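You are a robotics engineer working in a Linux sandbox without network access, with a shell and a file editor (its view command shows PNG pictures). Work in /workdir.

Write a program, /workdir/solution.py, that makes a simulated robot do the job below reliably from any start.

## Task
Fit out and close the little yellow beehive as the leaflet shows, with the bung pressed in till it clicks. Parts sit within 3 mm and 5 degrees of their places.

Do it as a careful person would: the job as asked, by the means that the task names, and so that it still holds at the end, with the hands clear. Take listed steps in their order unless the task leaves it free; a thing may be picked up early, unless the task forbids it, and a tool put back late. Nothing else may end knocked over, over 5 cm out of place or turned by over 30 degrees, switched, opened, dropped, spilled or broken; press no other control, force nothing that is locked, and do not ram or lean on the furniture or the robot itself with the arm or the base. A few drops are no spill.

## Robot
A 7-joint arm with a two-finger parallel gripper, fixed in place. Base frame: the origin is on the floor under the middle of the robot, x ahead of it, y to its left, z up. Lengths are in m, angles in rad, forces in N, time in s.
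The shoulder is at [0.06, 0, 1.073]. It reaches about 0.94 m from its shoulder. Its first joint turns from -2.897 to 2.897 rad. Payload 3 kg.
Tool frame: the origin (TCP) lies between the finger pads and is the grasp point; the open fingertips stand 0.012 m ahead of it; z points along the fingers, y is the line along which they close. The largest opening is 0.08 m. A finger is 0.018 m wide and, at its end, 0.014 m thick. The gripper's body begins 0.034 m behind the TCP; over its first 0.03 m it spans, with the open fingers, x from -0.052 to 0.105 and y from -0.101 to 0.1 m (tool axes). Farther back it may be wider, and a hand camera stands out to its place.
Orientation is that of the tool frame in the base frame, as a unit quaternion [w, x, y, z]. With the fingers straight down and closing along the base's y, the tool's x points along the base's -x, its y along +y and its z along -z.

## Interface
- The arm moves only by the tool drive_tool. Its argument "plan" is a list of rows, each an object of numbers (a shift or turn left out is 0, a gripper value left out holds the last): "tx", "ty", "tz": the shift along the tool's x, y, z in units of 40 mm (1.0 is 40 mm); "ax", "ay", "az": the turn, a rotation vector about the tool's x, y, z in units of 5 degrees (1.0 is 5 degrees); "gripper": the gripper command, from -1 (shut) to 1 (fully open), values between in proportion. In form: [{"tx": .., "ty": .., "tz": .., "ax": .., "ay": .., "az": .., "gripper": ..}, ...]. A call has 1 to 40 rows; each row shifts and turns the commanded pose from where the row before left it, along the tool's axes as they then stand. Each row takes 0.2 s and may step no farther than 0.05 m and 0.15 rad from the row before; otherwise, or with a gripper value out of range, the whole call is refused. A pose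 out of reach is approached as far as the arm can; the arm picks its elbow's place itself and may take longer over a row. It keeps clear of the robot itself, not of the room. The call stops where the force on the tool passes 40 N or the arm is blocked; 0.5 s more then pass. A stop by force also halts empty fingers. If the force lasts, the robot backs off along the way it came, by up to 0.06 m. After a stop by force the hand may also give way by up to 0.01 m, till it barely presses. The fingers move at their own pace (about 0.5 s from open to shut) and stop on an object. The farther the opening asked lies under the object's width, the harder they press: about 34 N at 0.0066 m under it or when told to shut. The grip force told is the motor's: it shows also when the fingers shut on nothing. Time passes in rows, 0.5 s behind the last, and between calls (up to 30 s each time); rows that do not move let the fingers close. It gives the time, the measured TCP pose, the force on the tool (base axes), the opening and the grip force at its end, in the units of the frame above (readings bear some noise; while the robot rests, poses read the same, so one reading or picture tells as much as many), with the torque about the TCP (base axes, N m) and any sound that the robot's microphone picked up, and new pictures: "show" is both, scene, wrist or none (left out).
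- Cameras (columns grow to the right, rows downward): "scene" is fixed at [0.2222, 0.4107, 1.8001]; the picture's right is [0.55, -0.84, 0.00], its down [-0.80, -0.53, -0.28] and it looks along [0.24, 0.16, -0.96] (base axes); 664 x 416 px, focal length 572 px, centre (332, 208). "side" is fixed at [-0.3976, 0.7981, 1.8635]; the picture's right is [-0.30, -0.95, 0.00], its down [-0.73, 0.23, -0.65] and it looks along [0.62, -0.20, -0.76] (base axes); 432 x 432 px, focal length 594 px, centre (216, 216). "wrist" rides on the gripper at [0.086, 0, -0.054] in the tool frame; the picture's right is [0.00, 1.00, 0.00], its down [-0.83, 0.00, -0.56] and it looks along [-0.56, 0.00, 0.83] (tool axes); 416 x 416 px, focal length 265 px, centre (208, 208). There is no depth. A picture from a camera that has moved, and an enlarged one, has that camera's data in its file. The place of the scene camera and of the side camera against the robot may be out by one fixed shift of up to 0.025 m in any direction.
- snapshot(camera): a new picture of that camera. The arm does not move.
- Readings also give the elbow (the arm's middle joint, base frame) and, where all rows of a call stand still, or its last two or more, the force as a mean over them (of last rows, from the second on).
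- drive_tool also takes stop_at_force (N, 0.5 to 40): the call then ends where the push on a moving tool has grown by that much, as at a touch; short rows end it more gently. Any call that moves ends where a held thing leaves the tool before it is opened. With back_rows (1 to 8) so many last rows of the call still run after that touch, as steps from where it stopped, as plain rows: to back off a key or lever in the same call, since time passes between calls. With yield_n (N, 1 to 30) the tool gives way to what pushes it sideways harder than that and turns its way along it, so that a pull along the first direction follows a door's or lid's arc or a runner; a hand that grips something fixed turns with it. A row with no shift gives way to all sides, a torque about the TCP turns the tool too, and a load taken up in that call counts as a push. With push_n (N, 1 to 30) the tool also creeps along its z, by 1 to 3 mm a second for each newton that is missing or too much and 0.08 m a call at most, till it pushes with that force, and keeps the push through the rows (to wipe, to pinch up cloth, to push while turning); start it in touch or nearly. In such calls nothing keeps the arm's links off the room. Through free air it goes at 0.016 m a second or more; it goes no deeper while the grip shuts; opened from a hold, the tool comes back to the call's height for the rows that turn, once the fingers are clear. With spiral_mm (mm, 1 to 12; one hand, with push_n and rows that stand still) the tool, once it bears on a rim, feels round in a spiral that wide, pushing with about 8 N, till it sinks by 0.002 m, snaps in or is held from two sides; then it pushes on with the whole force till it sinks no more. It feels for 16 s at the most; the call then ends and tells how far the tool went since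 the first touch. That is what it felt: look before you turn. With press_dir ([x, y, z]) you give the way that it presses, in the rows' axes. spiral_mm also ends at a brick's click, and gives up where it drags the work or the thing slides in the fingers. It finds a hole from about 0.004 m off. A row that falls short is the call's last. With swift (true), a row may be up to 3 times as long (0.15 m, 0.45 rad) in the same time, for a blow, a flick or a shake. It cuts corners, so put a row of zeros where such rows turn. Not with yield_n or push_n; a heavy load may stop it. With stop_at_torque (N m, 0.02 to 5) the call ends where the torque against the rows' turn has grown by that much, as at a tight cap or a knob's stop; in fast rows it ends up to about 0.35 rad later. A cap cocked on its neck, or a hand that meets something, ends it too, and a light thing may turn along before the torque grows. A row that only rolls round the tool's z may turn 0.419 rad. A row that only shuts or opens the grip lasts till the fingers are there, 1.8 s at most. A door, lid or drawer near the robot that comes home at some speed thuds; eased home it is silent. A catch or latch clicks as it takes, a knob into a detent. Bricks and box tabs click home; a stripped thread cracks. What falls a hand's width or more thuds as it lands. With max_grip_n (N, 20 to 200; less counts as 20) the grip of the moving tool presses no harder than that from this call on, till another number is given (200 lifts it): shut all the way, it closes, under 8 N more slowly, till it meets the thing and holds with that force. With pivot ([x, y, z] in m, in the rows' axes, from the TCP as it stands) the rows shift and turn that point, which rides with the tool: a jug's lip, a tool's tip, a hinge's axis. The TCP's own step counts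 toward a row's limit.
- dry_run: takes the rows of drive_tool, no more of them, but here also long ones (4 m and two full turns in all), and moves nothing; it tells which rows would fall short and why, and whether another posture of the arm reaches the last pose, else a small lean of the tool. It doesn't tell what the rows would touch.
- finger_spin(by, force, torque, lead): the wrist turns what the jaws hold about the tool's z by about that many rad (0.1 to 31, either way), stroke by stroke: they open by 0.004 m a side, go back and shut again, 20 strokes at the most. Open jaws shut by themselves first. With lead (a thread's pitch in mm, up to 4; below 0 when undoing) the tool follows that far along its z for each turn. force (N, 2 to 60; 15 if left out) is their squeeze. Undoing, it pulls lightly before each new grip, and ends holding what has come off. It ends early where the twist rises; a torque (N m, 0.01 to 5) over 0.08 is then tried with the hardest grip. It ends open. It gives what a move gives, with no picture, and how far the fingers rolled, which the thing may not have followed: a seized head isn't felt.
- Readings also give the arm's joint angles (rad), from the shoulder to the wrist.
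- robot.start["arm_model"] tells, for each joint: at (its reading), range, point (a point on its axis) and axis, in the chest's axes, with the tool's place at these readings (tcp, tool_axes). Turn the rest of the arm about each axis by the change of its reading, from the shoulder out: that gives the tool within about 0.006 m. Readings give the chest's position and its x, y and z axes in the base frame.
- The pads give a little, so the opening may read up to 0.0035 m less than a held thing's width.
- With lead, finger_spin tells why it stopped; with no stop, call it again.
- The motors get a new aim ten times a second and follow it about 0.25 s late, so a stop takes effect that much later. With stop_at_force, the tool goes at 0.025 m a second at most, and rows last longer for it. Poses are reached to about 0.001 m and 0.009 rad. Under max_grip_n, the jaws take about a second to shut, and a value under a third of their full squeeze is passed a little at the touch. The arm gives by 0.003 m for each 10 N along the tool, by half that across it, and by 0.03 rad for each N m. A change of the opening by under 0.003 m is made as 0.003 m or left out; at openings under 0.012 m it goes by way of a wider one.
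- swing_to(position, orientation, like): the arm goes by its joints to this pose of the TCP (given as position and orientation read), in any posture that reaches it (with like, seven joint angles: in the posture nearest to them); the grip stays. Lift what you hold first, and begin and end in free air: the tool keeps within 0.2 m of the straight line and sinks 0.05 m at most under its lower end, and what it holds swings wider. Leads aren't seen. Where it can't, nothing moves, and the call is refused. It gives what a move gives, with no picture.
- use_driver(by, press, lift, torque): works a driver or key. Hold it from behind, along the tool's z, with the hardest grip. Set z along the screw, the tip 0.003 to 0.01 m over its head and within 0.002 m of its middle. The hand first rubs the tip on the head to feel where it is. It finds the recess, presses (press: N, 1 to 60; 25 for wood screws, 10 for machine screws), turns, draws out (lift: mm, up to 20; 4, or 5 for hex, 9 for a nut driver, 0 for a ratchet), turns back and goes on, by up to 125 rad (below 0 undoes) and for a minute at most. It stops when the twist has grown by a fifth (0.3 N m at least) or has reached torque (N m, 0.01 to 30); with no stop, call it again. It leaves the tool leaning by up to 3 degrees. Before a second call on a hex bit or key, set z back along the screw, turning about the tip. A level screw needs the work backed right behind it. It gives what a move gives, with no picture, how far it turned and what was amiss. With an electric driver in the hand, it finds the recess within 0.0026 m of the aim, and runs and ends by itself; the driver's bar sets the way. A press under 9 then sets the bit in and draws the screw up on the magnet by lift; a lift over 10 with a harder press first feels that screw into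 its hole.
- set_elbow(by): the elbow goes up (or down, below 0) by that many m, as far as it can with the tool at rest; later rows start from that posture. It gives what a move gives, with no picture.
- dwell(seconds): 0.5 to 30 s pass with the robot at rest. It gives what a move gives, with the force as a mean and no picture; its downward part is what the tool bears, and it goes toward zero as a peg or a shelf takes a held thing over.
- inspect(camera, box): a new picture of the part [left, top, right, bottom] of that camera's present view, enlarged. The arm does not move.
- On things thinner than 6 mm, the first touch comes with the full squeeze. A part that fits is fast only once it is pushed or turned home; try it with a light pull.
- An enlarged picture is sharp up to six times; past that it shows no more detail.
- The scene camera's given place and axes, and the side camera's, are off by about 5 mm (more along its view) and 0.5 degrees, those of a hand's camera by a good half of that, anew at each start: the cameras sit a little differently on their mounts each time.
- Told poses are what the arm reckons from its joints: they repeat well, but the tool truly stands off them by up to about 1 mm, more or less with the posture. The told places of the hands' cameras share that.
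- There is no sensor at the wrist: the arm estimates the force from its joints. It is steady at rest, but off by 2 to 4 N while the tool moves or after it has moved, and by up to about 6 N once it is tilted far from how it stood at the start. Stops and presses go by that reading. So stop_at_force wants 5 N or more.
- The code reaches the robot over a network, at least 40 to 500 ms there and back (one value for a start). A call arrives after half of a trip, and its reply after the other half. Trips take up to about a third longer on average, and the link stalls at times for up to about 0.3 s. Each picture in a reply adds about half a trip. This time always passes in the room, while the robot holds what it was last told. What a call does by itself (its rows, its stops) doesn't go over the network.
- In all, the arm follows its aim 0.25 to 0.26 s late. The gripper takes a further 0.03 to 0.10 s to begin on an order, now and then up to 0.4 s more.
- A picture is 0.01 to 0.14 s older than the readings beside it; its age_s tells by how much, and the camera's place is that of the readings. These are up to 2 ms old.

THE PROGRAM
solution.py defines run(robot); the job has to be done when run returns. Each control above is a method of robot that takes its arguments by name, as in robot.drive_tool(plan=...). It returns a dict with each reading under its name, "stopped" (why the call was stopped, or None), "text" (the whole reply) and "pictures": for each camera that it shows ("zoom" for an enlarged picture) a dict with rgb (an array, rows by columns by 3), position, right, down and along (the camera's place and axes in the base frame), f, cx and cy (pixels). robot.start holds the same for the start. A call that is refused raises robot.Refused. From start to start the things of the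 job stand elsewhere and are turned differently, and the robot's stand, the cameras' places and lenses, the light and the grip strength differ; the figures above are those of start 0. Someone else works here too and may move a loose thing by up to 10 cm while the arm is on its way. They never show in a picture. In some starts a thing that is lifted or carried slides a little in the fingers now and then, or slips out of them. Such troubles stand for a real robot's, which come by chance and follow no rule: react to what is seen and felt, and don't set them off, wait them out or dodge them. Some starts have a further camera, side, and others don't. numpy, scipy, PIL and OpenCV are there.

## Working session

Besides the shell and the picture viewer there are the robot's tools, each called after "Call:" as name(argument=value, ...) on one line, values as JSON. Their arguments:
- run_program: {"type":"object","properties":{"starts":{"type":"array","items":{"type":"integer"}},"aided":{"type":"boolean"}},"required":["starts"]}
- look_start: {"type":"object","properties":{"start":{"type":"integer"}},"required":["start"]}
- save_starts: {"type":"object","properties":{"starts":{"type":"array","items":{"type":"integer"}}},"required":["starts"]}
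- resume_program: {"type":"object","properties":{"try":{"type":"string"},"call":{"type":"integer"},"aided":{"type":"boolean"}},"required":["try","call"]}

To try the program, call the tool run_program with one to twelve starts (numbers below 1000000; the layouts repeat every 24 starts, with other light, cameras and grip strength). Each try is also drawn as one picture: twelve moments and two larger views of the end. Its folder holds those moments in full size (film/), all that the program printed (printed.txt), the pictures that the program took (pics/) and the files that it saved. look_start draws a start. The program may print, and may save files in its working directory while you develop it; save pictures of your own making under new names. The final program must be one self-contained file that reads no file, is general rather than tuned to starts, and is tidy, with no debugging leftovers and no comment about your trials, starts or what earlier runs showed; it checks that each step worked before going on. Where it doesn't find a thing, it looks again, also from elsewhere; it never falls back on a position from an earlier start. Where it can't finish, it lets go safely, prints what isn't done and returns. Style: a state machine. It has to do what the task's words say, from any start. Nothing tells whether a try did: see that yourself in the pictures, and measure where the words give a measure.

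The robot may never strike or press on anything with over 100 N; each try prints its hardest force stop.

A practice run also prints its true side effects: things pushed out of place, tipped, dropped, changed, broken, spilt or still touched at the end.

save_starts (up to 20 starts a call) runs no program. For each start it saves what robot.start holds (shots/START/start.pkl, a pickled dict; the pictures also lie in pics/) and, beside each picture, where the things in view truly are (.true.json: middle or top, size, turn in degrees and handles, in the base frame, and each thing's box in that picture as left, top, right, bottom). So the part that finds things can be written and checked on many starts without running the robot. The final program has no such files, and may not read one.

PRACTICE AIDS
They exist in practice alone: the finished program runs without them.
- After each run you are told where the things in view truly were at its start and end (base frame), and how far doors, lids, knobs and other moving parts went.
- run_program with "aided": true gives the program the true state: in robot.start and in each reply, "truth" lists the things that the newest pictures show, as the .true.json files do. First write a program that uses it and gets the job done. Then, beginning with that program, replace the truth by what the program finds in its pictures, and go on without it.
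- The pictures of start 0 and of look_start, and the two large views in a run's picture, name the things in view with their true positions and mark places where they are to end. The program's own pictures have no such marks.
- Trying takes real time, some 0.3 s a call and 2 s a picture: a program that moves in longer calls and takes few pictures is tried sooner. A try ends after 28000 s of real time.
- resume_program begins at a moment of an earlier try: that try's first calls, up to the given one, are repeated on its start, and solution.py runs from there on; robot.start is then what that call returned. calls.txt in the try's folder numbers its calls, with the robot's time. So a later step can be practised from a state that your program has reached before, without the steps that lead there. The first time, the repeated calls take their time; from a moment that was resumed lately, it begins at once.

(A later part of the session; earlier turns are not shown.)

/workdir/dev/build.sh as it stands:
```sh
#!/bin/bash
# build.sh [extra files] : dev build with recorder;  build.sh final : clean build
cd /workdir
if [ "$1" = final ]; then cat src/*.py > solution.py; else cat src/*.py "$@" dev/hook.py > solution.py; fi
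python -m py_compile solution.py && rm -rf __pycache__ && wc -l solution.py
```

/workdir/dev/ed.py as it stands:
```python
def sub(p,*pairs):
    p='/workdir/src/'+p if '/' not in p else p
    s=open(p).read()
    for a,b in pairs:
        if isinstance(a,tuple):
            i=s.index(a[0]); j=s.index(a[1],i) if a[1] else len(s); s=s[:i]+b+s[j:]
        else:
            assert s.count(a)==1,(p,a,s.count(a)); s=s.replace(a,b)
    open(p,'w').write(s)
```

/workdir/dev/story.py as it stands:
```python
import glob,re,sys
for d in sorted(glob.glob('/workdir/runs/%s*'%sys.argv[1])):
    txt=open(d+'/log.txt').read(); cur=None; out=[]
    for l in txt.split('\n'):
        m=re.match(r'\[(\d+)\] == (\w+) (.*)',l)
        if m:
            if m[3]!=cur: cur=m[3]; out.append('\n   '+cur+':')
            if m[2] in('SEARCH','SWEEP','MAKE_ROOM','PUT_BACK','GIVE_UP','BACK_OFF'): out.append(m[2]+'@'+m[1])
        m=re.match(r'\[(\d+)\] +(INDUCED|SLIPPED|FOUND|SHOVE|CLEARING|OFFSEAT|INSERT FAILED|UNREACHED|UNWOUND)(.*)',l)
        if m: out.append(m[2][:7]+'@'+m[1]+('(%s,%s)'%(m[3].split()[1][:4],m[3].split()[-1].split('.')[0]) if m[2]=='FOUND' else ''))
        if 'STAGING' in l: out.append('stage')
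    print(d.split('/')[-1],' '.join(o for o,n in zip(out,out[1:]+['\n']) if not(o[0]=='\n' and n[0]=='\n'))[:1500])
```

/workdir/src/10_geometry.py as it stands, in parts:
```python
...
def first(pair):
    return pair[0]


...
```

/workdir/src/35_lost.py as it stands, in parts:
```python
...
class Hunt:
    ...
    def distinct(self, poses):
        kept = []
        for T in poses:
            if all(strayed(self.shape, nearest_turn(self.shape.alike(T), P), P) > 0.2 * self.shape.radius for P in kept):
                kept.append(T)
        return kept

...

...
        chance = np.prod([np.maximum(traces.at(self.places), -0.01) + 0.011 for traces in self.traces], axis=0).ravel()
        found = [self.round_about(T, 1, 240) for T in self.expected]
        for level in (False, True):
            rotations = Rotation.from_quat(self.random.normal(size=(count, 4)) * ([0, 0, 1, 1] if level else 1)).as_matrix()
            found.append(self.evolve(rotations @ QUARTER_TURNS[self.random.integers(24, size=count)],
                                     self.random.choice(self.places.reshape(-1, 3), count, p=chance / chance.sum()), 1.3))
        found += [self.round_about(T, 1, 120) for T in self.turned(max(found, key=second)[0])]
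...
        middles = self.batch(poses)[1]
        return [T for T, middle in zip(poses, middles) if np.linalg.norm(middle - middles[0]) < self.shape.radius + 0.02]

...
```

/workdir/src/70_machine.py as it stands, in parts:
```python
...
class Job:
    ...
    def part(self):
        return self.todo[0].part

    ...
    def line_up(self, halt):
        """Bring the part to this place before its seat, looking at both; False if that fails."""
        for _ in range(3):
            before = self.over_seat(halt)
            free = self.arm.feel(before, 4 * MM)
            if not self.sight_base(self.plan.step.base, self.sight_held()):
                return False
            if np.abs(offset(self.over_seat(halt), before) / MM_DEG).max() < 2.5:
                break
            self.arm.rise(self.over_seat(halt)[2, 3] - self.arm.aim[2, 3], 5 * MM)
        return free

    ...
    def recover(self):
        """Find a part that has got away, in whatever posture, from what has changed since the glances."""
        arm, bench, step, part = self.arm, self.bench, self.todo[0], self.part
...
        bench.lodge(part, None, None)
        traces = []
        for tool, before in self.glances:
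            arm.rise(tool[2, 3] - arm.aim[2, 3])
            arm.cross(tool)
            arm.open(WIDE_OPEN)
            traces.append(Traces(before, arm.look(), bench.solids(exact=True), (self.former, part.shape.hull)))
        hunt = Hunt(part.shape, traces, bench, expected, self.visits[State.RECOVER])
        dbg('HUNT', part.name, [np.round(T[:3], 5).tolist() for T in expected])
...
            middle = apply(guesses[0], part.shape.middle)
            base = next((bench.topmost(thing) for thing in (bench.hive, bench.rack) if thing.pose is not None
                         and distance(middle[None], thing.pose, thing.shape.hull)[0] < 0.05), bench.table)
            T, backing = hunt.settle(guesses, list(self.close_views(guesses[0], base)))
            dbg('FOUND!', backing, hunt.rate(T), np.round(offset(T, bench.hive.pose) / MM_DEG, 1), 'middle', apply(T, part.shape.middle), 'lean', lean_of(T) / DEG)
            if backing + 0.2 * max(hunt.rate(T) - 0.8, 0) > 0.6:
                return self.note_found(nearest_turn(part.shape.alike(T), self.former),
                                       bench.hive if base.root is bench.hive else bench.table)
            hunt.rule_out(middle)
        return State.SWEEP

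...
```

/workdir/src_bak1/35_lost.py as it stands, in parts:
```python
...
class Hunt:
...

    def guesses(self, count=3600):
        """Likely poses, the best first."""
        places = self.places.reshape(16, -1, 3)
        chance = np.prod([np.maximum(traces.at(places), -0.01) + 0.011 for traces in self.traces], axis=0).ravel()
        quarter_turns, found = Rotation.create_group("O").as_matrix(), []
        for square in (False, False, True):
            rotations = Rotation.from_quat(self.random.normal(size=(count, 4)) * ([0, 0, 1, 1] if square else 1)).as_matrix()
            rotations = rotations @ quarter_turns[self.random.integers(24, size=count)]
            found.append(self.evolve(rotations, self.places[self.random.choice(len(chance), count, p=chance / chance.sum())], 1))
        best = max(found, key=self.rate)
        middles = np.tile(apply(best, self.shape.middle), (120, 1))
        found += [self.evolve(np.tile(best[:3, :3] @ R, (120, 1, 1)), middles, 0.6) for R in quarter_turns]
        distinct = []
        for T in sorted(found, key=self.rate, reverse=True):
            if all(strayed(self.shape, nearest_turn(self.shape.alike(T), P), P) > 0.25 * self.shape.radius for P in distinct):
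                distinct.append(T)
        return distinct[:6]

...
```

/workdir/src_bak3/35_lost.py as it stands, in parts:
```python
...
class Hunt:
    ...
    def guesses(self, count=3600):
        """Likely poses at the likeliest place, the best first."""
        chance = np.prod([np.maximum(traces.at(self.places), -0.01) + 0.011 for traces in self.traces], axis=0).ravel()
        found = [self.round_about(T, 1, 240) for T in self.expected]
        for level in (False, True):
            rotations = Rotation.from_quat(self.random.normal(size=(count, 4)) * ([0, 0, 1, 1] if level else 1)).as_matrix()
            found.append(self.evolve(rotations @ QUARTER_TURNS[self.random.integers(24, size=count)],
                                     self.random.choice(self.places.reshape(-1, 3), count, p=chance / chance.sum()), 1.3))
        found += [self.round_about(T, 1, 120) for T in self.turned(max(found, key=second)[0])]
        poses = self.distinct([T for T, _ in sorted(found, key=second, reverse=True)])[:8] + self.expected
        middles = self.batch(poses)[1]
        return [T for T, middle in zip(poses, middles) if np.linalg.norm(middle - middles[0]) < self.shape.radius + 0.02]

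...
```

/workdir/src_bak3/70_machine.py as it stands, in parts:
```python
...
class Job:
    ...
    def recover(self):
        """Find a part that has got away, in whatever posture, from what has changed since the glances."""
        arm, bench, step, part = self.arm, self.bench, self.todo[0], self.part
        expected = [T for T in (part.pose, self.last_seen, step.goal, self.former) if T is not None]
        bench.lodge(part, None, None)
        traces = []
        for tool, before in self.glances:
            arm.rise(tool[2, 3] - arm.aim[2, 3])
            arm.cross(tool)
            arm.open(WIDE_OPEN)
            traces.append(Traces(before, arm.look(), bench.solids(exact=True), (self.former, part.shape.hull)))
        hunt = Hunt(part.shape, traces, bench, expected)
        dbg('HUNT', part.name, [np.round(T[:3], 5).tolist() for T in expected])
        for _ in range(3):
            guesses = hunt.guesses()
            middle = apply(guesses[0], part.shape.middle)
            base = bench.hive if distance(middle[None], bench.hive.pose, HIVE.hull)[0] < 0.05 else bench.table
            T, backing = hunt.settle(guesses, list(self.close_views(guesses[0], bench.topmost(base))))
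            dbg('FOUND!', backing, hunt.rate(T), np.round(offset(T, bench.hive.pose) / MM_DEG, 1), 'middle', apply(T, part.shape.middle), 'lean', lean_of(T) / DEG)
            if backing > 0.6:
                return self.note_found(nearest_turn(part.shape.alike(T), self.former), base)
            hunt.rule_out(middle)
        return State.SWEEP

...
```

```bash
cd /workdir/dev; ./rng 038_start62 0 400 150 | grep -v "cand\|HUNT\|find \|CHOOSE" | head -70
```

```text
[1] mount [ 0.43 1.08 -1.06 0.02 0.12 -0.06]
[1] == FIND_HIVE bung
[1] == GLANCE bung
[7] plan 5.482 [0. 0 0.5] tilt 0 entry [0. 0 0. 0 0. 0.] drop 0.000 STAGING [-300. 100. 16. 180. 0 0.] lean 180.000
[12] follow bung 0.850 [0 0.1 -0.1 0 0. 0 ] seen 1.000
[14] follow bung 0.715 [ 0.4 0.3 0 0 0 0 ] seen 0.985
[24] shut 36.300 [-0.06 0.12 -0.2 0.25 0.2 -0.2 ] [-0.9 -0.1 -0.2]
[32] held 0.550 [0 -0.1 -0.3 0 0 0 ]
[37] mouth True [ 0.2 0 -9.8 -0.2 0.1 -0.1]
[38] down False [-0.5 0.3 -0.6 -0.2 0.1 -0.1] [ 0.1 -0.1 0.7]
[40] == RECOVER bung
[55] singly 0.810 [0.8310771917068908, 0.79485617470234, 0.8296595288609917]
[55] FOUND! 0.810 0.303 [-300.8 100.6 16. 155.9 -89.6 -0.2] middle [0.57 0.2145 0.7481] lean 179.714
[55] plan 4.832 [ 0 -3.3 1.2] tilt -24 entry [0 0 0 0 0. 0.] drop 0.000 STAGING [-350. 207. 16. 0 127. 127.] lean 105.000
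[59] follow bung 0.843 [ 0 -0.3 0.1 0 0. 0 ] seen 1.000
[61] follow bung 0.679 [-1.1 1. -0.1 0 0 0 ] seen 0.844
[68] shut 36.300 [ 0.23 -0.03 0.04 -0.09 -0.58 0.06] [ 1.2 -0.8 -0.8]
[76] HELD1 0.636 [ 0.2 0.1 -1.4 0 2.6 0 ]
[79] held 0.585 [ 0.3 0 -1.5 0 2.5 0 ]
[84] mouth True [ 0.2 -9.7 -2.7 -0.2 0 -0.5]
[85] down False [ 0.4 -0.7 -0.3 -0.2 0 -0.5] [-0.2 -2.1 0.1]
[87] == RECOVER bung
[102] singly 0.210 [0.10088634942945145, 0.12660420379755682, 0.39786585365853666]
[102] FOUND! 0.210 0.171 [250.1 -72.9 21.9 108.2 16.8 -11.9] middle [0.3081 0.7321 0.759 ] lean 109.298
[111] singly 0.715 [0.6167015921233632, 0.7618242354567993, 0.7557228465016894]
[111] FOUND! 0.715 0.048 [-343.3 203.5 16. -90.4 -3.2 1.5] middle [0.5216 0.1051 0.7571] lean 90.381
[111] plan 6.562 [0. 8. 9.3] tilt -6 entry [ 0 0. 0 0. 0 0.] drop 0.000 STAGING [-300. 125. -2. 0 0 0.] lean 37.500
[116] follow bung 0.870 [ 0.8 -0.7 0 -0.4 -0.4 0 ] seen 1.000
[118] follow bung 0.571 [-0.1 0.1 -0.4 0 0 0 ] seen 0.956
[129] shut 36.300 [-0.43 -0.31 -0.44 -0.15 -0.11 -0.13] [-1.5 -1.3 -1.3]
[136] HELD1 0.801 [-0.4 -0.1 -1.3 0 -2.8 0 ]
[139] held 0.872 [-1.3 -0.1 -0.7 0 -2.8 0 ]
[144] mouth True [-0.3 5.9 7.8 0.3 0.4 -0.4]
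[145] down False [-0.2 -3.1 -4.1 0.3 0.5 -0.3] [-0.5 -1.6 0.6]
[147] == RECOVER bung
[162] singly 0.871 [0.8658414938233115, 0.879720114927361, 0.9060806692750366]
[162] FOUND! 0.871 0.473 [-299.2 113.3 -1.8 0 -0.6 -73. ] middle [0.5599 0.2065 0.7478] lean 0.459
[162] plan 0.719 [ 1.2 0 21.6] tilt -12 entry [0 0 0. 0 0 -0.] drop 0.000
[167] follow bung 1.000 [ 0.1 0 0.1 0 0. 0 ] seen 1.000
[169] follow bung 0.909 [-0.8 0.5 0.1 0 0. 0 ] seen 1.000
[177] shut 36.000 [ 0.01 -0.01 0.06 0.13 -0.27 0.16] [-1.7 -0.2 -0.3]
[183] held 0.609 [-0.1 0 -1. -0.5 -0.1 0.1]
[183] follow crown board 0.980 [ 0.1 -0.3 -0.3 0 0 0 ] seen 0.631
[186] held 0.578 [ 0 -0.1 -0.7 -0.7 -0.1 0.2]
[186] follow crown board 0.964 [ 0.2 0 -0.2 0 0 0 ] seen 0.546
[191] mouth True [0.1 0.2 8.3 0.1 0.5 0.4]
[192] down False [0.2 0.2 1.9 0.1 0.5 0.4] [-1.4 -1.5 -0.1]
[192] == PRESS bung
[193] SOUND heard snap
[194] pressed 0.561 [-1. -0.9 0 ] snap
[198] follow crown board 0.972 [-0.4 -0.3 0 0 0 0.1] seen 0.807
[198] CHECK bung 0.943 [ 0.3 0.4 0 0. 0 0 ] rival 0.936 [ 0.2 0 0.8 0.2 -0.5 0 ]
[198] == FINISH 
[200] cpu 285.926
```

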